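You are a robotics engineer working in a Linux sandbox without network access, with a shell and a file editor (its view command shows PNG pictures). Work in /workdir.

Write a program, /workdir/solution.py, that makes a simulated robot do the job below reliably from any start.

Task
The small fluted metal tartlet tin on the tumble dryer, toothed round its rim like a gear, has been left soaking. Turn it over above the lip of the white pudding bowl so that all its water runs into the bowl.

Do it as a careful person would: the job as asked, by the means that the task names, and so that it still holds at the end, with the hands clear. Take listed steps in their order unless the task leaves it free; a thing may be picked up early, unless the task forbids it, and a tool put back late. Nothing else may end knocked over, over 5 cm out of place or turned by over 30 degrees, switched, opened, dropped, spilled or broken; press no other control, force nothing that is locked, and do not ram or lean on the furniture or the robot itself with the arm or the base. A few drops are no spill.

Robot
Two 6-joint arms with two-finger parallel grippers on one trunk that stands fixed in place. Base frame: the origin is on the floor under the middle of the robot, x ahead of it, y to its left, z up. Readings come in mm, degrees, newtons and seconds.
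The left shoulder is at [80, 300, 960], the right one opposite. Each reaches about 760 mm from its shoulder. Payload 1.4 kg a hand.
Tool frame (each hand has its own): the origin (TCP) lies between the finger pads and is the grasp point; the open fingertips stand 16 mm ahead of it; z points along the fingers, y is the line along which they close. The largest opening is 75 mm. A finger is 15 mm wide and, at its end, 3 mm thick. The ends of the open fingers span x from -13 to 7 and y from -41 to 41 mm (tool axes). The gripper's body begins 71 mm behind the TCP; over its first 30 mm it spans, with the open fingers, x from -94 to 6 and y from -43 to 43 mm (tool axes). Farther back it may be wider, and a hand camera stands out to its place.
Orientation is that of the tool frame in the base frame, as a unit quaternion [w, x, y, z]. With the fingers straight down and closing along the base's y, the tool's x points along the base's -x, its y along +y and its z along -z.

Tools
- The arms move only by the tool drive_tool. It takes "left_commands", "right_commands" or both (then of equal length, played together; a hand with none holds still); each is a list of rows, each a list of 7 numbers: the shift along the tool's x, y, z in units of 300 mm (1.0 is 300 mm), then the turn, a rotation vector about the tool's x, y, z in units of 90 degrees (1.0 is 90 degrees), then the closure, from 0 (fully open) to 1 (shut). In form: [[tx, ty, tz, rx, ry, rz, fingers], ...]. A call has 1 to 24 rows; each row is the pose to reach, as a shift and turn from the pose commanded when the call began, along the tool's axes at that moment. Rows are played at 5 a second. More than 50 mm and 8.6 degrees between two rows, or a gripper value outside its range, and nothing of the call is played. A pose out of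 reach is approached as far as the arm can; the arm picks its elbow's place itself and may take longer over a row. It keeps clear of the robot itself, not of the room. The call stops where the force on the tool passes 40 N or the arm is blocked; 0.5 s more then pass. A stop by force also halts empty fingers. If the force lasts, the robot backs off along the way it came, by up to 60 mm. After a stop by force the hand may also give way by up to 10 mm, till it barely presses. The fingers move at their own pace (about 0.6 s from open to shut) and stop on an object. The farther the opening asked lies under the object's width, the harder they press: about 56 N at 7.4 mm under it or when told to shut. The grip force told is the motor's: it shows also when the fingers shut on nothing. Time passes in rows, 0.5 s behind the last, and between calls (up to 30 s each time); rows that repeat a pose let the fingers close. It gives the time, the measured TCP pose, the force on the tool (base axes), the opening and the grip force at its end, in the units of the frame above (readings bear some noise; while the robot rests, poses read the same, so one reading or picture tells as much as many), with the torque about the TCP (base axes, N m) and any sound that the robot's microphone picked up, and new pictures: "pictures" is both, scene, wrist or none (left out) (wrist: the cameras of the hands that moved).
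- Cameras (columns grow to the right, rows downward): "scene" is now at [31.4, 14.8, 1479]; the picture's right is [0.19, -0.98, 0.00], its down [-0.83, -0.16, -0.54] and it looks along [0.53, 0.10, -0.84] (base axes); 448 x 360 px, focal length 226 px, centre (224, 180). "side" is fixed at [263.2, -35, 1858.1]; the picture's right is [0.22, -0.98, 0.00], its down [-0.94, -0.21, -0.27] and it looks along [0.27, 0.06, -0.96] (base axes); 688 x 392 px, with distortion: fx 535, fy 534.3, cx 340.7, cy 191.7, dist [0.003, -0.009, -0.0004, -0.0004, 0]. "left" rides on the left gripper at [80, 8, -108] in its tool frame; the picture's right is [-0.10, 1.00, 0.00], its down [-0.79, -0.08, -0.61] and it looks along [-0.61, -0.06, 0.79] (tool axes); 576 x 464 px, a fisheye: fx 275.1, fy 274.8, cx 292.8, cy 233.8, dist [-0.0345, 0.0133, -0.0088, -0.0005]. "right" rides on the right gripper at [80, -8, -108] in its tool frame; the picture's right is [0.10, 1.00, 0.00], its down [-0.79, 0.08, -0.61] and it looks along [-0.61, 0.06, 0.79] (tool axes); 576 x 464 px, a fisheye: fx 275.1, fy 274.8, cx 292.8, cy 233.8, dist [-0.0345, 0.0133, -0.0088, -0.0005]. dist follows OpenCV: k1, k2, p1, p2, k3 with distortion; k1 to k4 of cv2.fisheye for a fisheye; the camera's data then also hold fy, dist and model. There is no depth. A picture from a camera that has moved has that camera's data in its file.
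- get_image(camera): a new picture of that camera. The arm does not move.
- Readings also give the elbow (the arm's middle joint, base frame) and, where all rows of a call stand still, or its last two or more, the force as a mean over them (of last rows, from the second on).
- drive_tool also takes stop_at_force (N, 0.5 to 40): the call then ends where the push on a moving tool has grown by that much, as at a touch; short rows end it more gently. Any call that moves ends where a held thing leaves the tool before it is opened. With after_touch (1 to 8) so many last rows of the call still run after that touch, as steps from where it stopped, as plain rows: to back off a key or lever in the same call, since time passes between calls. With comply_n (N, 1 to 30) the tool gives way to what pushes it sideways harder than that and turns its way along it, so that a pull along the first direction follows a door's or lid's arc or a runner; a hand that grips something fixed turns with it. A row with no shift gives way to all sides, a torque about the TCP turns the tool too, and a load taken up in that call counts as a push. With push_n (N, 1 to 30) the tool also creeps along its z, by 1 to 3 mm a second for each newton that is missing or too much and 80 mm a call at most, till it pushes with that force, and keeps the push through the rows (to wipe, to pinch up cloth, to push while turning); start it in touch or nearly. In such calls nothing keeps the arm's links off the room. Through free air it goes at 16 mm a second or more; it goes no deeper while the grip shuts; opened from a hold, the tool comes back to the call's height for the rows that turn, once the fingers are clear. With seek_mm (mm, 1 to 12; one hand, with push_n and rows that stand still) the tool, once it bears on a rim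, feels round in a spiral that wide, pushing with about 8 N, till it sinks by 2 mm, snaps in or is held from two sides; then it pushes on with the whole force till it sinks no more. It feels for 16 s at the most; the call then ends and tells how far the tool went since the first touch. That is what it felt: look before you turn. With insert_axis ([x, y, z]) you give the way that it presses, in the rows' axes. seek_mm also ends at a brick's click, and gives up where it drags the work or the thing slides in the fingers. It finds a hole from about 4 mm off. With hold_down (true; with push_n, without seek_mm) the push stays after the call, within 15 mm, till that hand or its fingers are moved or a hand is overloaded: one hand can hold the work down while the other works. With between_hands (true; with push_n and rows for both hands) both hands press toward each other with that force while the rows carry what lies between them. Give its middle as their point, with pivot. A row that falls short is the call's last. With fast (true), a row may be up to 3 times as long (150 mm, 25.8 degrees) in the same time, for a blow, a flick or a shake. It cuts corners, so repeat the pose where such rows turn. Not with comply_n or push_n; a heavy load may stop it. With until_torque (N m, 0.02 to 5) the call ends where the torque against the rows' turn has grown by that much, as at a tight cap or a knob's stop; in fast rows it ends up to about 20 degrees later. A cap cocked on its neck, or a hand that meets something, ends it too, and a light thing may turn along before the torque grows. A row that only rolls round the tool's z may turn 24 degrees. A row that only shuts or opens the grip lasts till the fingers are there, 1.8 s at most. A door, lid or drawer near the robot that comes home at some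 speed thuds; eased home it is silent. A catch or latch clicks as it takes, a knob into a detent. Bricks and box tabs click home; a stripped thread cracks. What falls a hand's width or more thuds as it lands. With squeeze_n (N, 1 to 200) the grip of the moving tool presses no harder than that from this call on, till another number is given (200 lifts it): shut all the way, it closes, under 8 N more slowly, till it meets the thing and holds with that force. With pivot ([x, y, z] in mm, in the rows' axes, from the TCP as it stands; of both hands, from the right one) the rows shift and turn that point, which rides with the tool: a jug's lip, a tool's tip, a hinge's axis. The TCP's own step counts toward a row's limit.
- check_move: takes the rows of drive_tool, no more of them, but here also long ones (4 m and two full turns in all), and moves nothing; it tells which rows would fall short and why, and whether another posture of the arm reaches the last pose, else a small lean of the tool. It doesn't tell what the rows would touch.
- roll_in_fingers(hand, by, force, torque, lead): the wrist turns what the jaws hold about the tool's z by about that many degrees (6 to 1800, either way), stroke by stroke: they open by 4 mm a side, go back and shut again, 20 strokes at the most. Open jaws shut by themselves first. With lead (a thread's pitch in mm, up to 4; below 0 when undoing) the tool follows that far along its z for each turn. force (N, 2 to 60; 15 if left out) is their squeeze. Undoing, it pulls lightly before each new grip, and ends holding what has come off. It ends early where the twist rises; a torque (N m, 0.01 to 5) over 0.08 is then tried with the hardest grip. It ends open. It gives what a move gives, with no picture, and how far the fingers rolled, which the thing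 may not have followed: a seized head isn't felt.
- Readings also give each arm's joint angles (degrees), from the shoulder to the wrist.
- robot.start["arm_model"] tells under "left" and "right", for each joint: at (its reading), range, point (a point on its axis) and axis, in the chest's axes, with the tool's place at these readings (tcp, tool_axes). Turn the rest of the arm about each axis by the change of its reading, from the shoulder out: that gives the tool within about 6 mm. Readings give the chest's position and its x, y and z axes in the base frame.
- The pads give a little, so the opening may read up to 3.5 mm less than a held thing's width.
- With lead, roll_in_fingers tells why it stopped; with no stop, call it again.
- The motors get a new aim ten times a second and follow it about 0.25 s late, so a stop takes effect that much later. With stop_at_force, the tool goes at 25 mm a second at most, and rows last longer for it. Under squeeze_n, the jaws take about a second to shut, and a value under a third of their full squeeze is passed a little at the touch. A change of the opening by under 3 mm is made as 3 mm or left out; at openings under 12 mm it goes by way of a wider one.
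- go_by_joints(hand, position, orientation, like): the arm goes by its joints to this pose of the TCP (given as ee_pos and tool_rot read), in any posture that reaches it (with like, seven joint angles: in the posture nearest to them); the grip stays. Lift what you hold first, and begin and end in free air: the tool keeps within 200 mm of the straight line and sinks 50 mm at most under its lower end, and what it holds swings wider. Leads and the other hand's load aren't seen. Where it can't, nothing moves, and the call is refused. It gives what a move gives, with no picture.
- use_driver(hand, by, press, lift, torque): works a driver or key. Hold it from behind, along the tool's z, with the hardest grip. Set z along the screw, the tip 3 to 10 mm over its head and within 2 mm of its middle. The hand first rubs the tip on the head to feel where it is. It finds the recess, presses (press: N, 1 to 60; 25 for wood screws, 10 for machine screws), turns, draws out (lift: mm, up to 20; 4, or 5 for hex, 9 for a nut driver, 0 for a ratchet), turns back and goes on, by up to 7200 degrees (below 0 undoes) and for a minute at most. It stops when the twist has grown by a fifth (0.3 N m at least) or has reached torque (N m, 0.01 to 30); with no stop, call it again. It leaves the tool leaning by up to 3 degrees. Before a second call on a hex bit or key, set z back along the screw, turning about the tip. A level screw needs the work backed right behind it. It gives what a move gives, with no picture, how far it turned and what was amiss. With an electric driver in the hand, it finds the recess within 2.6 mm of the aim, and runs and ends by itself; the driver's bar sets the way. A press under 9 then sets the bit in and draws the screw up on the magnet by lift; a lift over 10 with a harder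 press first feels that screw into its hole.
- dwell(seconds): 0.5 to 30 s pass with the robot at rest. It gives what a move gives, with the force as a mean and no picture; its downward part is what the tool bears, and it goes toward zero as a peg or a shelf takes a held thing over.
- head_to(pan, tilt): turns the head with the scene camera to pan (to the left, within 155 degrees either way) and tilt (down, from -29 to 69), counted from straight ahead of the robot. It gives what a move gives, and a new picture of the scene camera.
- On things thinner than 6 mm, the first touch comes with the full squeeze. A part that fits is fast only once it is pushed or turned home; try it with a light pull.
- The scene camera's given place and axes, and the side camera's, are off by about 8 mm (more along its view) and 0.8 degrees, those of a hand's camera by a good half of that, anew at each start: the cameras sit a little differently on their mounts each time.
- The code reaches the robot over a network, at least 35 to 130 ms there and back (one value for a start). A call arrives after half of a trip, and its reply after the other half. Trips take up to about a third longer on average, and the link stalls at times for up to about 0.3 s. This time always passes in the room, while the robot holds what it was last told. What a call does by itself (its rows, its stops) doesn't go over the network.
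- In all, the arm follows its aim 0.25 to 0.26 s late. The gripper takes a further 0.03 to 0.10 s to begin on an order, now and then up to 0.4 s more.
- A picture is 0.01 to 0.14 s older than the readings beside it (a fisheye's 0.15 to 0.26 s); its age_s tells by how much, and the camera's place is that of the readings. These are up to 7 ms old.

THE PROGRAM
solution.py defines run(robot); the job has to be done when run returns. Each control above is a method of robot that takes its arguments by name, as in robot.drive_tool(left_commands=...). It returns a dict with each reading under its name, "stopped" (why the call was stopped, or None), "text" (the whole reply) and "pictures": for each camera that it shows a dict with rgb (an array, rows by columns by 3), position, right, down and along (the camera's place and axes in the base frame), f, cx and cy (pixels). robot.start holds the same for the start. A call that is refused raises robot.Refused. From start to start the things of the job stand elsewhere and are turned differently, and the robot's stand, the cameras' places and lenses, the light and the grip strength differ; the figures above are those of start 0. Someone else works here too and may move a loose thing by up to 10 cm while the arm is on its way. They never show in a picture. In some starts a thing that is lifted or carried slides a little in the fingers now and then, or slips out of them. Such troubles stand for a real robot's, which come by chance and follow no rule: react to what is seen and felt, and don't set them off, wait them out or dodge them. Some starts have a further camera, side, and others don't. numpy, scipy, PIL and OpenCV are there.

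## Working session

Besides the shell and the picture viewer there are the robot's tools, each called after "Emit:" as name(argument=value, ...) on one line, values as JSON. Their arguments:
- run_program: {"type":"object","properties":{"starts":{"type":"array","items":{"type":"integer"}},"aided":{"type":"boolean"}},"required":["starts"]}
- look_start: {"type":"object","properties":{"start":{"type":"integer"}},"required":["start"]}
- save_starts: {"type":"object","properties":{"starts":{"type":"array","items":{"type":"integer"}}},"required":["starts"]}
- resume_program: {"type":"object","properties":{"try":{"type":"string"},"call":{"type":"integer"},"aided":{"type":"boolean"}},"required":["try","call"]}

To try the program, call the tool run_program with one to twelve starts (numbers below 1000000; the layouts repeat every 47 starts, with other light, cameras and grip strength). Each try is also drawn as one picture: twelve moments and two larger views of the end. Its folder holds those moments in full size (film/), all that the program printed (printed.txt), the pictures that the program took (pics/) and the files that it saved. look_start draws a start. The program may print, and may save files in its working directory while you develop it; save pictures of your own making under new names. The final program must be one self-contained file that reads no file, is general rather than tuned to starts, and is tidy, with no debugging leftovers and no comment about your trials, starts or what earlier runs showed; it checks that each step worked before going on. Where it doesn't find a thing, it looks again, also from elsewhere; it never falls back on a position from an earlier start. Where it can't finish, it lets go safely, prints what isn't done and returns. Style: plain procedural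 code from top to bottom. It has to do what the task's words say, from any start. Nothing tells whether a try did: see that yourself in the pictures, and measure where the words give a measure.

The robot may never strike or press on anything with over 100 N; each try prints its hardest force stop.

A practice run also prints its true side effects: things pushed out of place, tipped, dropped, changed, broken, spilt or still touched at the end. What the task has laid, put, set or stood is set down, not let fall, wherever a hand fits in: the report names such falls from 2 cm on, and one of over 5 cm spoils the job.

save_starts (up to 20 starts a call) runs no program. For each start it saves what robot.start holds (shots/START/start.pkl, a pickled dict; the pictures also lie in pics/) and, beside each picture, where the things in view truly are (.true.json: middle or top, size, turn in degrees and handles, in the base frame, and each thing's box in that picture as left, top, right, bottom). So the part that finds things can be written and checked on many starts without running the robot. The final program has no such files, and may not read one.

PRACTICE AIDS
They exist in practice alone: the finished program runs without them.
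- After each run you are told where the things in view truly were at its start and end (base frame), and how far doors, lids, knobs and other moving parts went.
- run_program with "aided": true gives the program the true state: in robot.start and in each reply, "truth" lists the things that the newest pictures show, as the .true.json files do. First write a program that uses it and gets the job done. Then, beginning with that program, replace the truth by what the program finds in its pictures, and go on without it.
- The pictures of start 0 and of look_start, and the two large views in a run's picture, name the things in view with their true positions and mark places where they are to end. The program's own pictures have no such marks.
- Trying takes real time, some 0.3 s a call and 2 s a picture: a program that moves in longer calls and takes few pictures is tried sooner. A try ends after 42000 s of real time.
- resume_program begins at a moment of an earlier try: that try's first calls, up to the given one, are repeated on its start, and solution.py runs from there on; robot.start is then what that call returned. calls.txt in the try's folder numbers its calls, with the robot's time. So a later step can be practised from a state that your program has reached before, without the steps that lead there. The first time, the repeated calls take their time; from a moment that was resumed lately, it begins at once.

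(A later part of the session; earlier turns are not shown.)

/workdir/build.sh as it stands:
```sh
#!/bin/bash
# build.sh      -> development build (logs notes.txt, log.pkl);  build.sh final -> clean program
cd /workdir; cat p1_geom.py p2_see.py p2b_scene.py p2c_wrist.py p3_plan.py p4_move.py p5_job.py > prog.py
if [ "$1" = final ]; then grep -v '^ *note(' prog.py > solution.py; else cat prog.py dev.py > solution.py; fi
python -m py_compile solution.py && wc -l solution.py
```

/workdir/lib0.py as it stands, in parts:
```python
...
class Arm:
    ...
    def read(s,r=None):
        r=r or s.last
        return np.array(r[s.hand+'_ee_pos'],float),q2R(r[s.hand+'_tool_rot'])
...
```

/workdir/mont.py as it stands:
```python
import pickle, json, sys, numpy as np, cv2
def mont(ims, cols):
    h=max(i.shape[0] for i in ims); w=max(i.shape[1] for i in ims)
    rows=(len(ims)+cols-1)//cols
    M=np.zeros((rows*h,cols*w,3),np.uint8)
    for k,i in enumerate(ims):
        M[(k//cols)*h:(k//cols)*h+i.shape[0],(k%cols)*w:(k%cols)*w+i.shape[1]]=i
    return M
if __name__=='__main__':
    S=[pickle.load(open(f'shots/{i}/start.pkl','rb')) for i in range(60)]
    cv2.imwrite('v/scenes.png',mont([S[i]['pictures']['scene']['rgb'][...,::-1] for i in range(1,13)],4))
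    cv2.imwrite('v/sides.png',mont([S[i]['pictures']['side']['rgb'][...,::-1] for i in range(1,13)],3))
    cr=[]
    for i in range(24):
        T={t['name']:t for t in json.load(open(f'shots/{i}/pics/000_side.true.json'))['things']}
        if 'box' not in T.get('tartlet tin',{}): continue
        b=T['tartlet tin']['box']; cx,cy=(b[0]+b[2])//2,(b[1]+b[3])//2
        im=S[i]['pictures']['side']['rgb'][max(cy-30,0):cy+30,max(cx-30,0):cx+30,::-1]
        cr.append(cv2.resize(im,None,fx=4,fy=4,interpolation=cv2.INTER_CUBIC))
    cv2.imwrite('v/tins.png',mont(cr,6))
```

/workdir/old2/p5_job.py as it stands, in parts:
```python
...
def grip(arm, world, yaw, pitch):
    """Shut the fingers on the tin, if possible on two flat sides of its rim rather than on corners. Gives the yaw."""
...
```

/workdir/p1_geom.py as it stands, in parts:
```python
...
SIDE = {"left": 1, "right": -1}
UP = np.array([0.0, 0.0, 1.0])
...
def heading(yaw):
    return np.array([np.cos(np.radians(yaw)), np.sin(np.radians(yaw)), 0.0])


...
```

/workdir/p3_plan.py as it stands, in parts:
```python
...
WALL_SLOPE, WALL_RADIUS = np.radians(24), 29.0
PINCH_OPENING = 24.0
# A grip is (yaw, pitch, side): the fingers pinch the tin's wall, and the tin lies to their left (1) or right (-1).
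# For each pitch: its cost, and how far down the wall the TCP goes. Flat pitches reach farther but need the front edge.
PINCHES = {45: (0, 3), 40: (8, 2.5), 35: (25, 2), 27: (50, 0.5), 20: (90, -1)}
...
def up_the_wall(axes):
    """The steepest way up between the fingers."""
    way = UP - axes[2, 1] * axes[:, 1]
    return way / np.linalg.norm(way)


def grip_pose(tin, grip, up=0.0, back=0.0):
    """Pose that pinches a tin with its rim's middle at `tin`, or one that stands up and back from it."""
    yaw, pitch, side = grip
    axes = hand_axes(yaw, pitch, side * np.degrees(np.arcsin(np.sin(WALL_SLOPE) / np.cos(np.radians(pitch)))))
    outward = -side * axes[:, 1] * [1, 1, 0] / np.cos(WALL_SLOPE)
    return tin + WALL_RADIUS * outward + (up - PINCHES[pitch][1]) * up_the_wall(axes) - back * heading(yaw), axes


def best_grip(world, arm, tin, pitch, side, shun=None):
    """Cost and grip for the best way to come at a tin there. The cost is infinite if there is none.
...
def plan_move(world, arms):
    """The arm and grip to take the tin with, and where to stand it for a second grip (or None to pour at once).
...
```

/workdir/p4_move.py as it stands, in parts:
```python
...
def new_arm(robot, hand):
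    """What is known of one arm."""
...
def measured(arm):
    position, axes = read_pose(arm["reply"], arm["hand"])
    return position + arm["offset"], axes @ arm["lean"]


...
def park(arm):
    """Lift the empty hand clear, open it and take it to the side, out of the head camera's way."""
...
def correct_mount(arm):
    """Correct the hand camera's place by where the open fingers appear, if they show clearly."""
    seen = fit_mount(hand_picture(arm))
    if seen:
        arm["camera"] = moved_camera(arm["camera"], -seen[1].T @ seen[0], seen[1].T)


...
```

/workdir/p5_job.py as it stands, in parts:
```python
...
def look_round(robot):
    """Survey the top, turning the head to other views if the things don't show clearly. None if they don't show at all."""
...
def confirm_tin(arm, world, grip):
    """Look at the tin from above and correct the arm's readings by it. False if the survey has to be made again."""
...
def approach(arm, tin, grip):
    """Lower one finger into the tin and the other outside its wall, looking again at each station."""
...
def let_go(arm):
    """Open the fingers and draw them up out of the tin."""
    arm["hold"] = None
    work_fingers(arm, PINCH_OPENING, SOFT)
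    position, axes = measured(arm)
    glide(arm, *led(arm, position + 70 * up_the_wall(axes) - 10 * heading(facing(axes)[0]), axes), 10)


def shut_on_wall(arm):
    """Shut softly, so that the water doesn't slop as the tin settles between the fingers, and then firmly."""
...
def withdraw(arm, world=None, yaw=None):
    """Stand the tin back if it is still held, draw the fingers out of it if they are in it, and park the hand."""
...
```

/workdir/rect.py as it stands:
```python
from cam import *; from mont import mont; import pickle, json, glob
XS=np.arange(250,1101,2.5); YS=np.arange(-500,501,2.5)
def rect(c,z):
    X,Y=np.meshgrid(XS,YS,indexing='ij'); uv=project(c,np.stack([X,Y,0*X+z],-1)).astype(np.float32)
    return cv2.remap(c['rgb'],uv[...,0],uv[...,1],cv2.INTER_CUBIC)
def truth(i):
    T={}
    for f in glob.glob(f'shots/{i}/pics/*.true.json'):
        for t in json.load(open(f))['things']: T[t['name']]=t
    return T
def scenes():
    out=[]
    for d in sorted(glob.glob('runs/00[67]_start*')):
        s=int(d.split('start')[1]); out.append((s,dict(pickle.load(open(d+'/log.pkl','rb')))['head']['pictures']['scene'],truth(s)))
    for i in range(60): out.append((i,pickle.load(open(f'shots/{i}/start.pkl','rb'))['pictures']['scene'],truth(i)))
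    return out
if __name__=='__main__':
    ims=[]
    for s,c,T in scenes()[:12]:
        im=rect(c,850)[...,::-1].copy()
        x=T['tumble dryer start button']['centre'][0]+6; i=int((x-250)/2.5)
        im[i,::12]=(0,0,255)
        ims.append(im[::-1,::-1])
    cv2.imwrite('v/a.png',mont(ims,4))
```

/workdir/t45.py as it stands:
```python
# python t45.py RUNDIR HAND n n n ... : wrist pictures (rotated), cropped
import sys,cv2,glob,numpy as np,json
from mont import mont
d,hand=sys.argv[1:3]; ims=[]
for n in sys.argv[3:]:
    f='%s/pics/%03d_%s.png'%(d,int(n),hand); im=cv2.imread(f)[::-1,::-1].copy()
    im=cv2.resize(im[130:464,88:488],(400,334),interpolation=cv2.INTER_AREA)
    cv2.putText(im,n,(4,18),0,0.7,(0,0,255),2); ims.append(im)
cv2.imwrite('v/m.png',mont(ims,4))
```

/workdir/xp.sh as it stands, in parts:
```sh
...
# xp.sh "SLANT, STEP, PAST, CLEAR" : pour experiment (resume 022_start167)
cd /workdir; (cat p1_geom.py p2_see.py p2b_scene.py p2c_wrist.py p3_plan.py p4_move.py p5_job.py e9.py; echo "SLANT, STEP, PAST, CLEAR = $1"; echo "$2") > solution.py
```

```bash
cd /workdir && mkdir -p old5 && cp p*.py old5/ && python - <<'EOF'
s=open('p3_plan.py').read()
s=s.replace('''PINCH_OPENING = 24.0
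''','''PINCH_OPENING = 24.0
PAD_LEAD = 5.5  # the pads bear on the wall this far ahead of the TCP; a tin that isn't level with that jerks as they shut
''')
s=s.replace('''    return tin + WALL_RADIUS * outward + (up - PINCHES[pitch][1]) * up_the_wall(axes) - back * heading(yaw), axes
''','''    on_wall = tin + WALL_RADIUS * outward - PAD_LEAD * side * np.cross(UP, outward)
    return on_wall + (up - PINCHES[pitch][1]) * up_the_wall(axes) - back * heading(yaw), axes
''')
open('p3_plan.py','w').write(s)
EOF
cat > e11.py <<'EOF'
# pinch test bed (aided): soft then firm squeeze at many phases
_TXT=open('notes.txt','w')
_N=[]
def note(*a): _N.append(' '.join(map(str,a)))
def thing(r,name): return [x for x in r.get('truth',[]) if x['name']==name][0]
def state(arm):
    r=arm['robot'].get_image(camera=arm['hand']); t=thing(r,'tartlet tin'); return np.r_[t['centre'],t['yaw'],t['tilt']]
def rel(d,out,side):
    out=out*[1,1,0]; out/=np.linalg.norm(out); al=side*np.cross(UP,out)
    return 'along %4.1f out %4.1f up %d turn %3d tilt %d'%(d[:3]@al,d[:3]@out,d[2],(d[3]+180)%360-180,d[4])
def run(robot):
    arms=[new_arm(robot,h) for h in SIDE]
    for arm in arms: withdraw(arm); correct_mount(arm)
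    world=look_round(robot); arm,grip,_=plan_move(world,arms); confirm_tin(arm,world,grip)
    print(arm['hand'],grip,file=_TXT)
    for k in range(NP):
        g=(grip[0]+OFFS[k%len(OFFS)],*grip[1:])
        sa=state(arm)
        try: approach(arm,world['tin'],g)
        except RuntimeError as e:
            print(e,file=_TXT); park(arm); world=look_round(robot); confirm_tin(arm,world,grip); continue
        a=measured(arm)[1]; out=-g[2]*a[:,1]; oy=np.degrees(np.arctan2(out[1],out[0])); s0=state(arm)
        line='%2d yaw %4.0f phase %3.0f nudge %.0f'%(k,g[0],(oy-s0[3]+30)%60-30,np.linalg.norm((s0-sa)[:3]))
        _N.clear(); shut_on_wall(arm); s1=state(arm); line+=' '+rel(s1-s0,out,g[2])+' | '+' '.join(_N)
        let_go(arm); line+=' | release '+rel(state(arm)-s1,out,g[2])
        print(line,file=_TXT,flush=True)
    park(arm); robot.get_image(camera='side' if 'side' in robot.start['pictures'] else 'scene')
NP,OFFS=9,(0,-10,-20,-4,-24,-14,4)
EOF
cat p1_geom.py p2_see.py p2b_scene.py p2c_wrist.py p3_plan.py p4_move.py p5_job.py e11.py > solution.py; python -m py_compile solution.py
```

```text
(no output)
```

Emit:
run_program(starts=[225,234], aided=true)

```text
start 225: the program ran to its end; ended at 228 s after 208 calls; force stops 0; side effects: none; picture: runs/048_start225/film.png
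truly, at the start (base frame, mm): tartlet tin middle [461.0, -85.0, 863.0], turned 69.0 degrees; pudding bowl middle [447.0, -259.0, 880.0], turned -74.0 degrees; washing machine start button middle [364.0, 295.0, 760.0], slid to -0.0 (shut 0.0, open 2.0); tumble dryer start button middle [344.0, -335.0, 760.0], slid to -0.0 (shut 0.0, open 2.0); tumble dryer power button middle [344.0, -230.0, 760.0], slid to -0.0 (shut 0.0, open 2.0); washing machine power button middle [364.0, 400.0, 760.0], slid to -0.0 (shut 0.0, open 2.0); tumble dryer water tank middle [418.0, 108.0, 768.0], slid to 0.0 (shut 0.0, open 200.0); sock middle [619.0, 398.0, 855.0], its own corners (two of the hem, then the upper outer ends) [[476.0, 527.0, 859.0], [553.0, 336.0, 852.0], [800.0, 313.0, 853.0], [799.0, 393.0, 855.0]], the middle of its top edge [571.0, 418.0, 852.0], 100% lying open; tumble dryer program dial middle [336.0, -75.0, 776.0], turned to -0.0 degrees (shut 0.0, open 315.0); washing machine program dial middle [356.0, 555.0, 776.0], turned to -0.0 degrees (shut 0.0, open 315.0); egg cup middle [670.0, -19.0, 877.0], turned -180.0 degrees; sock middle [619.0, 668.0, 855.0], its own corners (two of the hem, then the upper outer ends) [[476.0, 797.0, 859.0], [553.0, 606.0, 852.0], [800.0, 583.0, 853.0], [799.0, 663.0, 855.0]], the middle of its top edge [571.0, 688.0, 852.0], 100% lying open
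truly, at the end (base frame, mm): tartlet tin middle [471.0, -93.0, 863.0], turned 92.0 degrees; pudding bowl middle [528.0, -246.0, 880.0], turned -74.0 degrees; sock middle [619.0, 398.0, 855.0], its own corners (two of the hem, then the upper outer ends) [[476.0, 527.0, 859.0], [553.0, 336.0, 852.0], [800.0, 313.0, 853.0], [799.0, 393.0, 855.0]], the middle of its top edge [571.0, 418.0, 852.0], 100% lying open; washing machine program dial middle [356.0, 555.0, 776.0], turned to -0.0 degrees (shut 0.0, open 315.0); sock middle [619.0, 668.0, 855.0], its own corners (two of the hem, then the upper outer ends) [[476.0, 797.0, 859.0], [553.0, 606.0, 852.0], [800.0, 583.0, 853.0], [799.0, 663.0, 855.0]], the middle of its top edge [571.0, 688.0, 852.0], 100% lying open; tumble dryer water tank middle [418.0, 108.0, 768.0], slid to 0.0 (shut 0.0, open 200.0); tumble dryer program dial middle [336.0, -75.0, 776.0], turned to -0.0 degrees (shut 0.0, open 315.0); washing machine soap drawer middle [447.0, 736.0, 770.0], slid to 0.0 (shut 0.0, open 200.0)
truly, parts that move: washing machine start button slides from 0 (shut) to 2 (open) mm: -0 at the start, -0 to -0 on the way, -0 at the end; tumble dryer start button slides from 0 (shut) to 2 (open) mm: -0 at the start, -0 to -0 on the way, -0 at the end; tumble dryer power button slides from 0 (shut) to 2 (open) mm: -0 at the start, -0 to -0 on the way, -0 at the end; washing machine power button slides from 0 (shut) to 2 (open) mm: -0 at the start, -0 to -0 on the way, -0 at the end; tumble dryer water tank slides from 0 (shut) to 200 (open) mm: 0 at the start, 0 to 0 on the way, 0 at the end; tumble dryer program dial turns from 0 (shut) to 315 (open) degrees: -0 at the start, -0 to -0 on the way, -0 at the end; washing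 machine program dial turns from 0 (shut) to 315 (open) degrees: -0 at the start, -0 to -0 on the way, -0 at the end; washing machine soap drawer slides from 0 (shut) to 200 (open) mm: 0 at the start, 0 to 0 on the way, 0 at the end

start 234: the program ran to its end; ended at 228 s after 201 calls; force stops 0; side effects: none; picture: runs/048_start234/film.png
truly, at the start (base frame, mm): tartlet tin middle [412.0, 62.0, 863.0], turned -31.0 degrees; pudding bowl middle [485.0, -96.0, 880.0], turned -179.0 degrees; washing machine start button middle [364.0, 295.0, 760.0], slid to -0.0 (shut 0.0, open 2.0); tumble dryer start button middle [344.0, -335.0, 760.0], slid to -0.0 (shut 0.0, open 2.0); tumble dryer power button middle [344.0, -230.0, 760.0], slid to -0.0 (shut 0.0, open 2.0); washing machine power button middle [364.0, 400.0, 760.0], slid to -0.0 (shut 0.0, open 2.0); tumble dryer water tank middle [418.0, 108.0, 768.0], slid to 0.0 (shut 0.0, open 200.0); sock middle [619.0, 398.0, 855.0], its own corners (two of the hem, then the upper outer ends) [[476.0, 527.0, 859.0], [553.0, 336.0, 852.0], [800.0, 313.0, 853.0], [799.0, 393.0, 855.0]], the middle of its top edge [571.0, 418.0, 852.0], 100% lying open; tumble dryer program dial middle [336.0, -75.0, 776.0], turned to -0.0 degrees (shut 0.0, open 315.0); washing machine program dial middle [356.0, 555.0, 776.0], turned to -0.0 degrees (shut 0.0, open 315.0); egg cup middle [624.0, 100.0, 877.0], turned -180.0 degrees; sock middle [619.0, 668.0, 855.0], its own corners (two of the hem, then the upper outer ends) [[476.0, 797.0, 859.0], [553.0, 606.0, 852.0], [800.0, 583.0, 853.0], [799.0, 663.0, 855.0]], the middle of its top edge [571.0, 688.0, 852.0], 100% lying open
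truly, at the end (base frame, mm): tartlet tin middle [404.0, 51.0, 863.0], turned -12.0 degrees; pudding bowl middle [485.0, -96.0, 880.0], turned -179.0 degrees; sock middle [619.0, 398.0, 855.0], its own corners (two of the hem, then the upper outer ends) [[476.0, 527.0, 859.0], [553.0, 336.0, 852.0], [800.0, 313.0, 853.0], [799.0, 393.0, 855.0]], the middle of its top edge [571.0, 418.0, 852.0], 100% lying open; washing machine program dial middle [356.0, 555.0, 776.0], turned to -0.0 degrees (shut 0.0, open 315.0); tumble dryer water tank middle [418.0, 108.0, 768.0], slid to 0.0 (shut 0.0, open 200.0); egg cup middle [624.0, 100.0, 877.0], turned -180.0 degrees; tumble dryer program dial middle [336.0, -75.0, 776.0], turned to -0.0 degrees (shut 0.0, open 315.0); sock middle [619.0, 668.0, 855.0], its own corners (two of the hem, then the upper outer ends) [[476.0, 797.0, 859.0], [553.0, 606.0, 852.0], [800.0, 583.0, 853.0], [799.0, 663.0, 855.0]], the middle of its top edge [571.0, 688.0, 852.0], 100% lying open
truly, parts that move: washing machine start button slides from 0 (shut) to 2 (open) mm: -0 at the start, -0 to -0 on the way, -0 at the end; tumble dryer start button slides from 0 (shut) to 2 (open) mm: -0 at the start, -0 to -0 on the way, -0 at the end; tumble dryer power button slides from 0 (shut) to 2 (open) mm: -0 at the start, -0 to -0 on the way, -0 at the end; washing machine power button slides from 0 (shut) to 2 (open) mm: -0 at the start, -0 to -0 on the way, -0 at the end; tumble dryer water tank slides from 0 (shut) to 200 (open) mm: 0 at the start, 0 to 0 on the way, 0 at the end; tumble dryer program dial turns from 0 (shut) to 315 (open) degrees: -0 at the start, -0 to -0 on the way, -0 at the end; washing machine program dial turns from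 0 (shut) to 315 (open) degrees: -0 at the start, -0 to -0 on the way, -0 at the end; washing machine soap drawer slides from 0 (shut) to 200 (open) mm: 0 at the start, 0 to 0 on the way, 0 at the end
```

```bash
cd /workdir; cat runs/048_start225/notes.txt runs/048_start234/notes.txt; ls runs/048_start225/pics | grep png | tr '\n' ' '
```

```text
right (np.float64(11.56505117707799), 45, 1)
 0 yaw   12 phase   6 nudge 0 along -1.0 out  0.3 up 1 turn   4 tilt 4 | soft 9.0 4.1 firm 7.6 51.6 | release along  1.2 out  0.7 up -1 turn  -2 tilt -4
 1 yaw    2 phase  -6 nudge 0 along -0.5 out  1.3 up 1 turn   5 tilt 4 | soft 7.8 4.6 firm 6.4 55.0 | release along  0.4 out  0.9 up -1 turn   0 tilt -4
 2 yaw   -8 phase -21 nudge 0 along  1.6 out -1.1 up 0 turn   7 tilt 1 | soft 2.5 7.0 firm 1.7 54.7 | release along  0.8 out -0.6 up 0 turn   0 tilt -1
 3 yaw    8 phase -12 nudge 0 along  1.6 out -1.6 up 1 turn   5 tilt 3 | soft 6.7 7.2 weak 6.7 6.8 firm 5.0 55.3 | release along  0.0 out  0.0 up -1 turn  -1 tilt -3
 4 yaw  -12 phase  24 nudge 0 along  2.2 out -0.5 up 0 turn  -7 tilt 1 | soft 2.2 31.0 weak 2.2 30.8 firm 2.0 55.0 | release along  0.0 out  0.0 up 0 turn   0 tilt -1
 5 yaw   -2 phase -19 nudge 0 along  1.4 out  0.4 up 1 turn   8 tilt 3 | soft 2.5 6.7 firm 1.7 55.0 | release along  0.9 out -0.5 up -1 turn   0 tilt -3
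 6 yaw   16 phase  -9 nudge 0 along  0.0 out  0.0 up 1 turn   4 tilt 2 | soft 7.8 3.8 firm 6.2 54.8 | release along -0.2 out -1.0 up -1 turn   0 tilt -2
 7 yaw   12 phase -17 nudge 0 along  0.3 out  1.0 up 0 turn  11 tilt 1 | soft 2.2 27.9 weak 2.2 27.5 firm 1.7 54.9 | release along  0.0 out  0.0 up 0 turn   0 tilt -1
 8 yaw    2 phase  22 nudge 0 along  3.5 out  2.8 up 0 turn -10 tilt 1 | soft 2.2 18.1 weak 2.2 18.8 firm 1.7 55.1 | release along  0.0 out  0.0 up 0 turn  -1 tilt -1
left (np.float64(-42.93223104134667), 45, 1)
 0 yaw  -43 phase  -9 nudge 0 along  4.1 out  0.5 up 1 turn   0 tilt 4 | soft 8.7 5.1 firm 7.1 54.2 | release along  0.0 out  0.0 up -1 turn   0 tilt -4
 1 yaw  -53 phase -18 nudge 0 along -1.4 out  1.8 up 0 turn  12 tilt 1 | soft 2.1 29.6 weak 2.1 30.0 firm 1.6 56.3 | release along  0.0 out  0.0 up 0 turn   0 tilt -1
 2 yaw  -63 phase  19 nudge 0 along  5.0 out  2.0 up 0 turn -10 tilt 1 | soft 2.3 18.6 weak 2.3 18.4 firm 1.8 56.0 | release along  0.0 out  0.0 up 0 turn   0 tilt -1
 3 yaw  -47 phase -14 nudge 0 along  0.3 out -1.0 up 1 turn   5 tilt 3 | soft 6.2 6.5 firm 4.8 56.1 | release along  0.0 out  0.0 up -1 turn   1 tilt -3
 4 yaw  -67 phase  20 nudge 0 along  3.2 out  2.8 up 0 turn -10 tilt 2 | soft 2.5 6.8 firm 1.8 56.2 | release along -0.1 out -1.0 up 0 turn   0 tilt -2
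 5 yaw  -57 phase -21 nudge 0 along -1.1 out  0.9 up 0 turn  10 tilt 1 | soft 2.5 6.7 firm 1.8 55.9 | release along  0.0 out  0.0 up 0 turn   0 tilt -1
 6 yaw  -39 phase -12 nudge 0 along  0.5 out  1.3 up 0 turn   4 tilt 2 | soft 6.2 36.3 weak 6.0 36.9 firm 6.0 56.1 | release along -0.9 out -0.4 up 0 turn  -1 tilt -2
 7 yaw  -43 phase -19 nudge 0 along -0.7 out  1.9 up 0 turn  10 tilt 1 | soft 2.5 6.8 firm 1.6 56.2 | release along  0.0 out  0.0 up 0 turn   1 tilt -1
 8 yaw  -53 phase  20 nudge 0 along  1.0 out  0.2 up 0 turn  -2 tilt 1 | soft 5.1 6.0 firm 4.4 56.3 | release along  0.0 out  0.0 up 0 turn  -1 tilt -1
000_left.png 000_right.png 000_scene.png 000_side.png 003_left.png 007_right.png 008_scene.png 010_right.png 011_right.png 016_right.png 020_right.png 023_right.png 029_right.png 033_right.png 036_right.png 037_right.png 042_right.png 046_right.png 048_right.png 053_right.png 057_right.png 060_right.png 061_right.png 067_right.png 070_right.png 073_right.png 075_right.png 079_right.png 083_right.png 084_right.png 088_right.png 092_right.png 094_right.png 098_right.png 104_right.png 108_right.png 109_right.png 115_right.png 117_right.png 120_right.png 124_right.png 130_right.png 133_right.png 134_right.png 140_right.png 143_right.png 146_right.png 149_right.png 153_right.png 156_right.png 157_right.png 163_right.png 166_right.png 168_right.png 175_right.png 178_right.png 182_right.png 183_right.png 187_right.png 189_right.png 193_right.png 198_right.png 204_right.png 207_right.png 208_right.png 213_right.png 219_right.png 222_right.png 227_right.png 232_right.png 236_right.png 239_side.png 
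```

```bash
cd /workdir && python t45.py runs/048_start225 right 33 57 79 104 130 153 178 204 232 236 && python - <<'EOF'
import cv2,numpy as np
a=cv2.imread('/workdir/v/m.png'); s=cv2.imread('/workdir/runs/048_start225/pics/239_side.png')
s=cv2.resize(s[120:287,240:640],(800,334),interpolation=cv2.INTER_CUBIC); a[-334:,-800:]=s; cv2.imwrite('/workdir/v/m.png',a)
EOF
```

```text
(no output)
```

View /workdir/v/m.png

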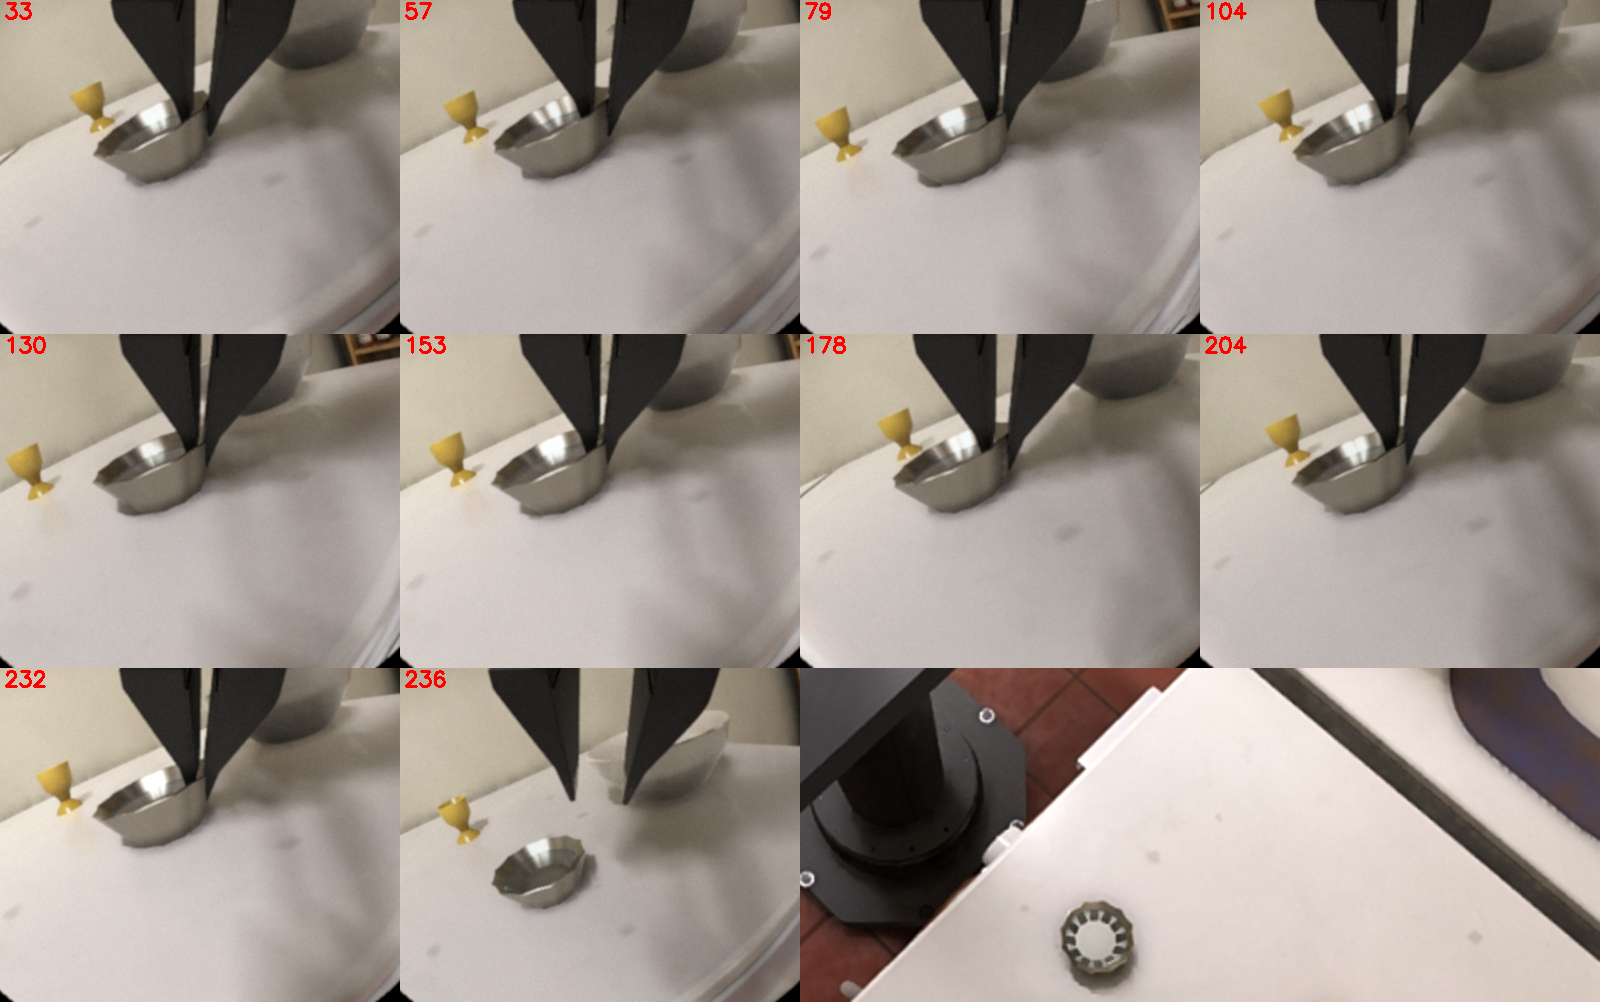

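```bash
cd /workdir && python - <<'EOF'
s=open('e11.py').read()
s=s.replace("""        g=(grip[0]+OFFS[k%len(OFFS)],*grip[1:])
""","""        if world['tin'][1]<0: g=(32+OFFS[k%len(OFFS)],45,-1)
        else:
            c,g=best_grip(world,arm,world['tin'],(40,35,27,20)[k%4],(1,-1,-1)[k//4])
            if c>300: print('none',g,file=_TXT); continue
""").replace("line='%2d yaw","line=str(g[1:])+'%2d yaw").replace("NP,OFFS=9","NP,OFFS=12")
open('e13.py','w').write(s)
EOF
cat p1_geom.py p2_see.py p2b_scene.py p2c_wrist.py p3_plan.py p4_move.py p5_job.py e13.py > solution.py; python -m py_compile solution.py
```

```text
(no output)
```

Emit:
run_program(starts=[225,234], aided=true)

```text
start 225: the program ran to its end; ended at 289 s after 263 calls; force stops 0; side effects: none; picture: runs/049_start225/film.png
truly, at the start (base frame, mm): tartlet tin middle [461.0, -85.0, 863.0], turned 69.0 degrees; pudding bowl middle [447.0, -259.0, 880.0], turned -74.0 degrees; washing machine start button middle [364.0, 295.0, 760.0], slid to -0.0 (shut 0.0, open 2.0); tumble dryer start button middle [344.0, -335.0, 760.0], slid to -0.0 (shut 0.0, open 2.0); tumble dryer power button middle [344.0, -230.0, 760.0], slid to -0.0 (shut 0.0, open 2.0); washing machine power button middle [364.0, 400.0, 760.0], slid to -0.0 (shut 0.0, open 2.0); tumble dryer water tank middle [418.0, 108.0, 768.0], slid to 0.0 (shut 0.0, open 200.0); sock middle [619.0, 398.0, 855.0], its own corners (two of the hem, then the upper outer ends) [[476.0, 527.0, 859.0], [553.0, 336.0, 852.0], [800.0, 313.0, 853.0], [799.0, 393.0, 855.0]], the middle of its top edge [571.0, 418.0, 852.0], 100% lying open; tumble dryer program dial middle [336.0, -75.0, 776.0], turned to -0.0 degrees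 (shut 0.0, open 315.0); washing machine program dial middle [356.0, 555.0, 776.0], turned to -0.0 degrees (shut 0.0, open 315.0); egg cup middle [670.0, -19.0, 877.0], turned -180.0 degrees; sock middle [619.0, 668.0, 855.0], its own corners (two of the hem, then the upper outer ends) [[476.0, 797.0, 859.0], [553.0, 606.0, 852.0], [800.0, 583.0, 853.0], [799.0, 663.0, 855.0]], the middle of its top edge [571.0, 688.0, 852.0], 100% lying open
truly, at the end (base frame, mm): tartlet tin middle [456.0, -87.0, 863.0], turned 33.0 degrees; pudding bowl middle [447.0, -259.0, 880.0], turned -74.0 degrees; sock middle [619.0, 398.0, 855.0], its own corners (two of the hem, then the upper outer ends) [[476.0, 527.0, 859.0], [553.0, 336.0, 852.0], [800.0, 313.0, 853.0], [799.0, 393.0, 855.0]], the middle of its top edge [571.0, 418.0, 852.0], 100% lying open; washing machine program dial middle [356.0, 555.0, 776.0], turned to -0.0 degrees (shut 0.0, open 315.0); sock middle [619.0, 668.0, 855.0], its own corners (two of the hem, then the upper outer ends) [[476.0, 797.0, 859.0], [553.0, 606.0, 852.0], [800.0, 583.0, 853.0], [799.0, 663.0, 855.0]], the middle of its top edge [571.0, 688.0, 852.0], 100% lying open; tumble dryer water tank middle [418.0, 108.0, 768.0], slid to 0.0 (shut 0.0, open 200.0); tumble dryer program dial middle [336.0, -75.0, 776.0], turned to -0.0 degrees (shut 0.0, open 315.0); washing machine soap drawer middle [447.0, 736.0, 770.0], slid to 0.0 (shut 0.0, open 200.0)
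truly, parts that move: washing machine start button slides from 0 (shut) to 2 (open) mm: -0 at the start, -0 to -0 on the way, -0 at the end; tumble dryer start button slides from 0 (shut) to 2 (open) mm: -0 at the start, -0 to -0 on the way, -0 at the end; tumble dryer power button slides from 0 (shut) to 2 (open) mm: -0 at the start, -0 to -0 on the way, -0 at the end; washing machine power button slides from 0 (shut) to 2 (open) mm: -0 at the start, -0 to -0 on the way, -0 at the end; tumble dryer water tank slides from 0 (shut) to 200 (open) mm: 0 at the start, 0 to 0 on the way, 0 at the end; tumble dryer program dial turns from 0 (shut) to 315 (open) degrees: -0 at the start, -0 to -0 on the way, -0 at the end; washing machine program dial turns from 0 (shut) to 315 (open) degrees: -0 at the start, -0 to -0 on the way, -0 at the end; washing machine soap drawer slides from 0 (shut) to 200 (open) mm: 0 at the start, 0 to 0 on the way, 0 at the end

start 234: the program ran to its end; ended at 297 s after 266 calls; force stops 0; side effects: none; picture: runs/049_start234/film.png
truly, at the start (base frame, mm): tartlet tin middle [412.0, 62.0, 863.0], turned -31.0 degrees; pudding bowl middle [485.0, -96.0, 880.0], turned -179.0 degrees; washing machine start button middle [364.0, 295.0, 760.0], slid to -0.0 (shut 0.0, open 2.0); tumble dryer start button middle [344.0, -335.0, 760.0], slid to -0.0 (shut 0.0, open 2.0); tumble dryer power button middle [344.0, -230.0, 760.0], slid to -0.0 (shut 0.0, open 2.0); washing machine power button middle [364.0, 400.0, 760.0], slid to -0.0 (shut 0.0, open 2.0); tumble dryer water tank middle [418.0, 108.0, 768.0], slid to 0.0 (shut 0.0, open 200.0); sock middle [619.0, 398.0, 855.0], its own corners (two of the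 hem, then the upper outer ends) [[476.0, 527.0, 859.0], [553.0, 336.0, 852.0], [800.0, 313.0, 853.0], [799.0, 393.0, 855.0]], the middle of its top edge [571.0, 418.0, 852.0], 100% lying open; tumble dryer program dial middle [336.0, -75.0, 776.0], turned to -0.0 degrees (shut 0.0, open 315.0); washing machine program dial middle [356.0, 555.0, 776.0], turned to -0.0 degrees (shut 0.0, open 315.0); egg cup middle [624.0, 100.0, 877.0], turned -180.0 degrees; sock middle [619.0, 668.0, 855.0], its own corners (two of the hem, then the upper outer ends) [[476.0, 797.0, 859.0], [553.0, 606.0, 852.0], [800.0, 583.0, 853.0], [799.0, 663.0, 855.0]], the middle of its top edge [571.0, 688.0, 852.0], 100% lying open
truly, at the end (base frame, mm): tartlet tin middle [422.0, 67.0, 863.0], turned -11.0 degrees; pudding bowl middle [485.0, -96.0, 880.0], turned -179.0 degrees; sock middle [619.0, 398.0, 855.0], its own corners (two of the hem, then the upper outer ends) [[476.0, 527.0, 859.0], [553.0, 336.0, 852.0], [800.0, 313.0, 853.0], [799.0, 393.0, 855.0]], the middle of its top edge [571.0, 418.0, 852.0], 100% lying open; washing machine program dial middle [356.0, 555.0, 776.0], turned to -0.0 degrees (shut 0.0, open 315.0); tumble dryer water tank middle [418.0, 108.0, 768.0], slid to 0.0 (shut 0.0, open 200.0); egg cup middle [624.0, 100.0, 877.0], turned -180.0 degrees; sock middle [619.0, 668.0, 855.0], its own corners (two of the hem, then the upper outer ends) [[476.0, 797.0, 859.0], [553.0, 606.0, 852.0], [800.0, 583.0, 853.0], [799.0, 663.0, 855.0]], the middle of its top edge [571.0, 688.0, 852.0], 100% lying open; tumble dryer program dial middle [336.0, -75.0, 776.0], turned to -0.0 degrees (shut 0.0, open 315.0)
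truly, parts that move: washing machine start button slides from 0 (shut) to 2 (open) mm: -0 at the start, -0 to -0 on the way, -0 at the end; tumble dryer start button slides from 0 (shut) to 2 (open) mm: -0 at the start, -0 to -0 on the way, -0 at the end; tumble dryer power button slides from 0 (shut) to 2 (open) mm: -0 at the start, -0 to -0 on the way, -0 at the end; washing machine power button slides from 0 (shut) to 2 (open) mm: -0 at the start, -0 to -0 on the way, -0 at the end; tumble dryer water tank slides from 0 (shut) to 200 (open) mm: 0 at the start, 0 to 0 on the way, 0 at the end; tumble dryer program dial turns from 0 (shut) to 315 (open) degrees: -0 at the start, -0 to -0 on the way, -0 at the end; washing machine program dial turns from 0 (shut) to 315 (open) degrees: -0 at the start, -0 to -0 on the way, -0 at the end; washing machine soap drawer slides from 0 (shut) to 200 (open) mm: 0 at the start, 0 to 0 on the way, 0 at the end
```

```bash
cd /workdir; cat runs/049_start225/notes.txt runs/049_start234/notes.txt; ls runs/049_start225/pics | grep png | tail -3
```

```text
right (np.float64(11.56505117707799), 45, 1)
(45, -1) 0 yaw   32 phase  20 nudge 0 along -2.4 out  2.0 up 0 turn -11 tilt 2 | soft 2.5 7.4 firm 1.7 55.3 | release along  0.0 out  0.0 up 0 turn   0 tilt -2
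(45, -1) 1 yaw   22 phase  20 nudge 0 along -3.5 out  0.9 up 0 turn -12 tilt 1 | soft 2.2 19.1 weak 2.2 18.8 firm 1.7 55.5 | release along -0.7 out  0.7 up 0 turn   0 tilt -1
(45, -1) 2 yaw   12 phase  22 nudge 0 along  0.6 out  0.8 up 0 turn  -9 tilt 1 | soft 2.5 6.3 firm 1.7 55.1 | release along  0.0 out  0.0 up 0 turn   0 tilt -1
(45, -1) 3 yaw   28 phase -13 nudge 0 along  0.6 out -0.8 up 1 turn   0 tilt 2 | soft 7.8 2.3 firm 6.4 55.1 | release along  0.0 out  0.0 up -1 turn   0 tilt -2
(45, -1) 4 yaw    8 phase  28 nudge 0 along  0.6 out  0.8 up 0 turn  -4 tilt 1 | soft 2.5 4.9 firm 1.7 55.2 | release along  0.0 out  0.0 up 0 turn   0 tilt -1
(45, -1) 5 yaw   18 phase -18 nudge 0 along  0.7 out  0.7 up 1 turn  11 tilt 3 | soft 5.6 5.5 firm 1.7 54.9 | release along  0.0 out  0.0 up -1 turn   0 tilt -3
(45, -1) 6 yaw   36 phase -11 nudge 0 along -1.8 out -0.9 up 1 turn  -3 tilt 4 | soft 8.4 5.3 firm 7.3 55.3 | release along  0.0 out  0.0 up -1 turn   0 tilt -4
(45, -1) 7 yaw   32 phase -12 nudge 0 along  0.5 out -0.9 up 1 turn  -6 tilt 5 | soft 7.3 30.6 weak 7.3 31.0 firm 7.3 55.2 | release along  0.0 out  0.0 up -1 turn   1 tilt -5
(45, -1) 8 yaw   22 phase -18 nudge 0 along -0.7 out -0.7 up 1 turn  -7 tilt 3 | soft 6.7 27.2 weak 6.7 26.7 firm 7.0 54.3 | release along -2.1 out  0.8 up -1 turn  -2 tilt -3
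(45, -1) 9 yaw   12 phase -19 nudge 0 along -0.8 out  0.6 up 1 turn  -1 tilt 3 | soft 6.2 5.6 firm 5.6 54.7 | release along  0.8 out -0.6 up -1 turn   1 tilt -3
(45, -1)10 yaw   28 phase  -3 nudge 0 along  0.0 out  0.0 up 1 turn  -2 tilt 4 | soft 7.6 43.6 firm 7.6 43.0 | release along -0.6 out  0.8 up -1 turn   1 tilt -4
(45, -1)11 yaw    8 phase -22 nudge 0 along  3.6 out -0.0 up 0 turn   7 tilt 2 | soft 4.5 6.3 firm 2.0 55.0 | release along  0.0 out  0.0 up 0 turn   0 tilt -2
left (np.float64(-42.93223104134667), 45, 1)
(40, 1) 0 yaw  -46 phase  -7 nudge 0 along  0.4 out -0.9 up 1 turn   2 tilt 3 | soft 9.0 5.4 firm 7.4 54.1 | release along  0.0 out  0.0 up -1 turn   0 tilt -3
(35, 1) 1 yaw  -45 phase  -5 nudge 0 along  0.9 out -1.8 up 1 turn   5 tilt 3 | soft 7.6 32.2 weak 7.6 31.2 firm 6.9 55.8 | release along  0.0 out  0.0 up -1 turn   0 tilt -3
(27, 1) 2 yaw  -40 phase   0 nudge 0 along -3.4 out  1.2 up 0 turn   5 tilt 2 | soft 8.7 5.9 weak 8.7 5.6 firm 7.6 55.9 | release along  0.0 out  0.0 up 0 turn   0 tilt -2
(20, 1) 3 yaw  -20 phase  20 nudge 0 along  1.0 out  1.7 up 1 turn   1 tilt 5 | soft 6.7 6.5 weak 6.7 6.9 firm 5.5 56.2 | release along  0.0 out  0.0 up -1 turn   0 tilt -5
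(40, -1) 4 yaw  -26 phase -16 nudge 0 along  1.0 out  0.1 up 1 turn  -1 tilt 3 | soft 7.8 6.7 firm 7.1 55.7 | release along  0.0 out  0.0 up -1 turn   1 tilt -3
(35, -1) 5 yaw  -25 phase -19 nudge 0 along  6.2 out -1.2 up 1 turn  15 tilt 2 | soft 2.3 6.9 firm 1.6 56.0 | release along  0.0 out  0.0 up -1 turn   0 tilt -2
(27, -1) 6 yaw  -25 phase  21 nudge 0 along -0.2 out  1.0 up 2 turn  -3 tilt 6 | soft 2.5 7.0 firm 1.6 56.4 | release along  1.0 out  0.2 up -2 turn   0 tilt -6
(20, -1) 7 yaw  -25 phase  20 nudge 0 along -1.5 out  1.6 up 0 turn  -6 tilt 2 | soft 2.3 7.4 firm 1.6 56.3 | release along  0.0 out  0.0 up 0 turn   0 tilt -2
(40, -1) 8 yaw  -25 phase -21 nudge 0 along  0.9 out  1.1 up 0 turn   3 tilt 0 | soft 6.2 5.7 firm 5.1 55.9 | release along  0.0 out  0.0 up 0 turn   0 tilt 0
(35, -1) 9 yaw  -25 phase -28 nudge 0 along  2.9 out  1.3 up 1 turn   6 tilt 3 | soft 2.5 6.1 firm 1.8 56.1 | release along  0.0 out  0.0 up -1 turn   1 tilt -3
(27, -1)10 yaw  -25 phase  20 nudge 0 along -0.2 out  1.0 up 1 turn  -5 tilt 3 | soft 2.3 7.0 firm 1.6 56.1 | release along  0.0 out  0.0 up -1 turn   1 tilt -3
(20, -1)11 yaw  -24 phase  21 nudge 0 along -1.2 out  0.7 up 0 turn  -5 tilt 1 | soft 2.1 18.9 weak 2.1 18.6 firm 1.6 56.1 | release along  0.0 out  0.0 up 0 turn   0 tilt -1
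292_right.png
295_right.png
298_side.png
```

```bash
cd /workdir; python t45.py runs/049_start225 right 292 295 && python - <<'EOF'
import cv2,numpy as np
a=cv2.imread('/workdir/v/m.png'); s=cv2.imread('/workdir/runs/049_start225/pics/298_side.png')
s=cv2.resize(s[190:357,240:640],(800,334),interpolation=cv2.INTER_CUBIC); cv2.imwrite('/workdir/v/m.png',np.hstack([a[:334,:800],s]))
EOF
./build.sh final; cp solution.py old5/solution_final_050.py
```

```text
1003 solution.py
```

View /workdir/v/m.png

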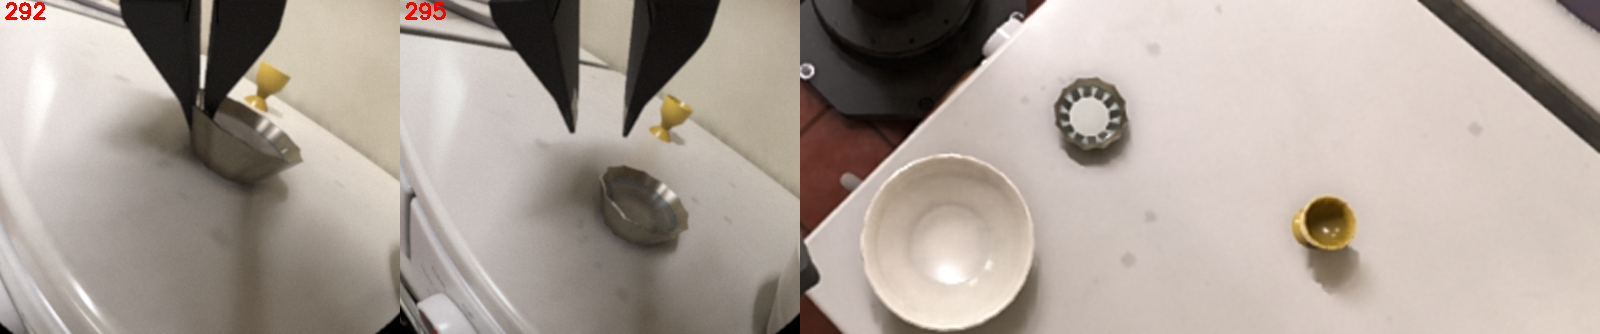

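```bash
cd /workdir && cat t8.py | head -30; timeout 550 python t8.py 2>&1 | tail -50
```

```text
for f in ('p1_geom','p2_see','p2b_scene','p2c_wrist','p3_plan'): exec(open(f+'.py').read())
import time,lib0
from rect import truth
N=[]
def note(*a): N.append(a)
np.set_printoptions(precision=0,suppress=True)
arms=[dict(hand=h,shoulder=np.array([60.,300*s,960]),offset=np.zeros(3),lean=np.eye(3),too_steep=90) for h,s in SIDE.items()]
def world(i):
    T=truth(i); T.update(truth(i+47) if i<13 else {})
    b=T.get('tumble dryer start button',{'centre':[394,-335]})['centre']; e=T.get('egg cup')
    return dict(tin=np.array([*T['tartlet tin']['centre'][:2],RIM_LEVEL]),bowl=np.array([*T['pudding bowl']['centre'][:2],LIP_LEVEL]),corner=np.array([b[0]+6,b[1]+535,TOP]),
      clutter=np.concatenate([ring(r)+e['centre'] for r in (8,16,23)]) if e else [])
if __name__=='__main__':
  for i in range(47):
    w=world(i); t=time.time()
    p=plan_move(w,arms)
    if p is None: print(i,'NO PLAN',w['tin'],w['bowl']); continue
    def f(p): return f"{p[0]['hand'][0]} sw{p[1][0]-bearing(p[0],w['tin']):.0f} p{p[1][1]} s{p[1][2]}"
    s=f"{i} c{N[-1][1]:.0f} "+f(p)
    if p[2] is not None:
        w['tin']=p[2]; p=plan_move(w,arms); s+=f" RELAY {(w['tin']-w['corner'])[:2]} {f(p)} {'' if p[2] is None else 'AGAIN'}"
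    h=planned_hold(*p[1][1:]); p[0]['hold']=h; path=plan_pour(w,p[0])
    print(s,'pour%d'%plan_tipping(w,p[0],h)[0],'z%.0f'%path[-1][0][2],'sw%.0f'%(facing(path[-1][1])[0]-facing(path[0][1])[0]),'tilt%.0f'%tilt_of(h,path[-1][1]),'%.0fs'%(time.time()-t),end=' | ')
0 c0 l sw-10 p45 s1 pour0 z990 sw20 tilt133 1s | 1 c0 r sw-10 p45 s1 pour0 z981 sw-0 tilt129 0s | 2 c31 l sw-10 p35 s1 pour6 z990 sw-0 tilt134 0s | 3 c0 r sw-10 p45 s1 pour0 z990 sw20 tilt133 1s | 4 c0 r sw-10 p45 s1 pour0 z1049 sw20 tilt137 1s | 5 c110 r sw-35 p27 s1 pour35 z1090 sw20 tilt141 0s | 6 c0 r sw-10 p45 s1 pour0 z981 sw0 tilt129 0s | 7 c0 l sw-10 p45 s1 pour0 z1013 sw20 tilt137 0s | 8 c0 r sw-10 p45 s1 pour0 z1049 sw20 tilt137 0s | 9 c191 l sw-10 p40 s1 RELAY [  55. -160.] r sw-10 p20 s1  pour15 z1090 sw20 tilt137 1s | 10 c31 r sw-10 p35 s1 pour6 z990 sw0 tilt134 0s | 11 c0 r sw-10 p45 s1 pour0 z982 sw0 tilt127 1s | 12 c0 r sw-10 p45 s1 pour0 z982 sw0 tilt127 1s | 13 c40 r sw-10 p35 s1 pour15 z990 sw0 tilt134 0s | 14 c0 r sw-10 p45 s1 pour0 z981 sw0 tilt129 1s | 15 c126 l sw-10 p45 s1 RELAY [  55. -160.] r sw-10 p27 s1  pour0 z990 sw0 tilt135 1s | 16 c0 l sw-10 p45 s1 pour0 z990 sw20 tilt133 1s | 17 c0 l sw-10 p45 s1 pour0 z1013 sw20 tilt137 0s | 18 c0 r sw-10 p45 s1 pour0 z1013 sw20 tilt137 0s | 19 c0 r sw-10 p45 s1 pour0 z982 sw20 tilt133 0s | 20 c0 r sw-10 p45 s1 pour0 z981 sw0 tilt129 0s | 21 c0 l sw-10 p45 s1 pour0 z981 sw0 tilt129 1s | 22 c6 r sw-10 p45 s1 pour6 z987 sw20 tilt137 0s | 23 c40 l sw-10 p35 s1 pour15 z990 sw0 tilt134 0s | 24 c0 l sw-10 p45 s1 pour0 z1034 sw20 tilt141 0s | 25 c74 l sw-10 p45 s1 RELAY [ 110. -100.] r sw-10 p45 s1  pour0 z1013 sw20 tilt137 1s | 26 c0 r sw-10 p45 s1 pour0 z995 sw20 tilt137 0s | 27 c8 l sw-10 p40 s1 pour0 z1054 sw20 tilt144 0s | 28 c0 l sw-10 p45 s1 pour0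 z1034 sw20 tilt141 0s | 29 c0 r sw-10 p45 s1 pour0 z1013 sw20 tilt137 0s | 30 c0 l sw-10 p45 s1 pour0 z981 sw0 tilt129 1s | 31 c23 l sw-10 p40 s1 pour15 z990 sw0 tilt134 0s | 32 c0 r sw-10 p45 s1 pour0 z982 sw20 tilt133 0s | 33 c14 r sw-10 p40 s1 pour6 z1054 sw20 tilt144 0s | 34 c60 r sw-10 p35 s1 pour35 z990 sw0 tilt134 0s | 35 c105 l sw-10 p35 s1 pour80 z990 sw0 tilt134 1s | 36 c14 l sw-10 p40 s1 pour6 z990 sw-0 tilt134 0s | 37 c4 r sw-20 p45 s1 pour0 z982 sw0 tilt127 1s | 38 c40 r sw-10 p35 s1 pour15 z990 sw0 tilt134 0s | 39 c0 r sw-10 p45 s1 pour0 z981 sw0 tilt129 1s | 40 c197 l sw-10 p45 s1 RELAY [  55. -130.] r sw-10 p20 s1  pour35 z1073 sw20 tilt137 1s | 41 c0 r sw-10 p45 s1 pour0 z981 sw0 tilt129 1s | 42 c115 l sw-10 p40 s1 RELAY [ 110. -100.] r sw-10 p35 s1  pour6 z990 sw0 tilt134 1s | 43 c10 r sw-15 p40 s1 pour0 z1034 sw20 tilt141 0s | 44 c0 r sw-10 p45 s1 pour0 z982 sw0 tilt127 1s | 45 c6 r sw-25 p45 s1 pour0 z982 sw0 tilt127 1s | 46 c0 l sw-10 p45 s1 pour0 z990 sw20 tilt133 0s | 
```

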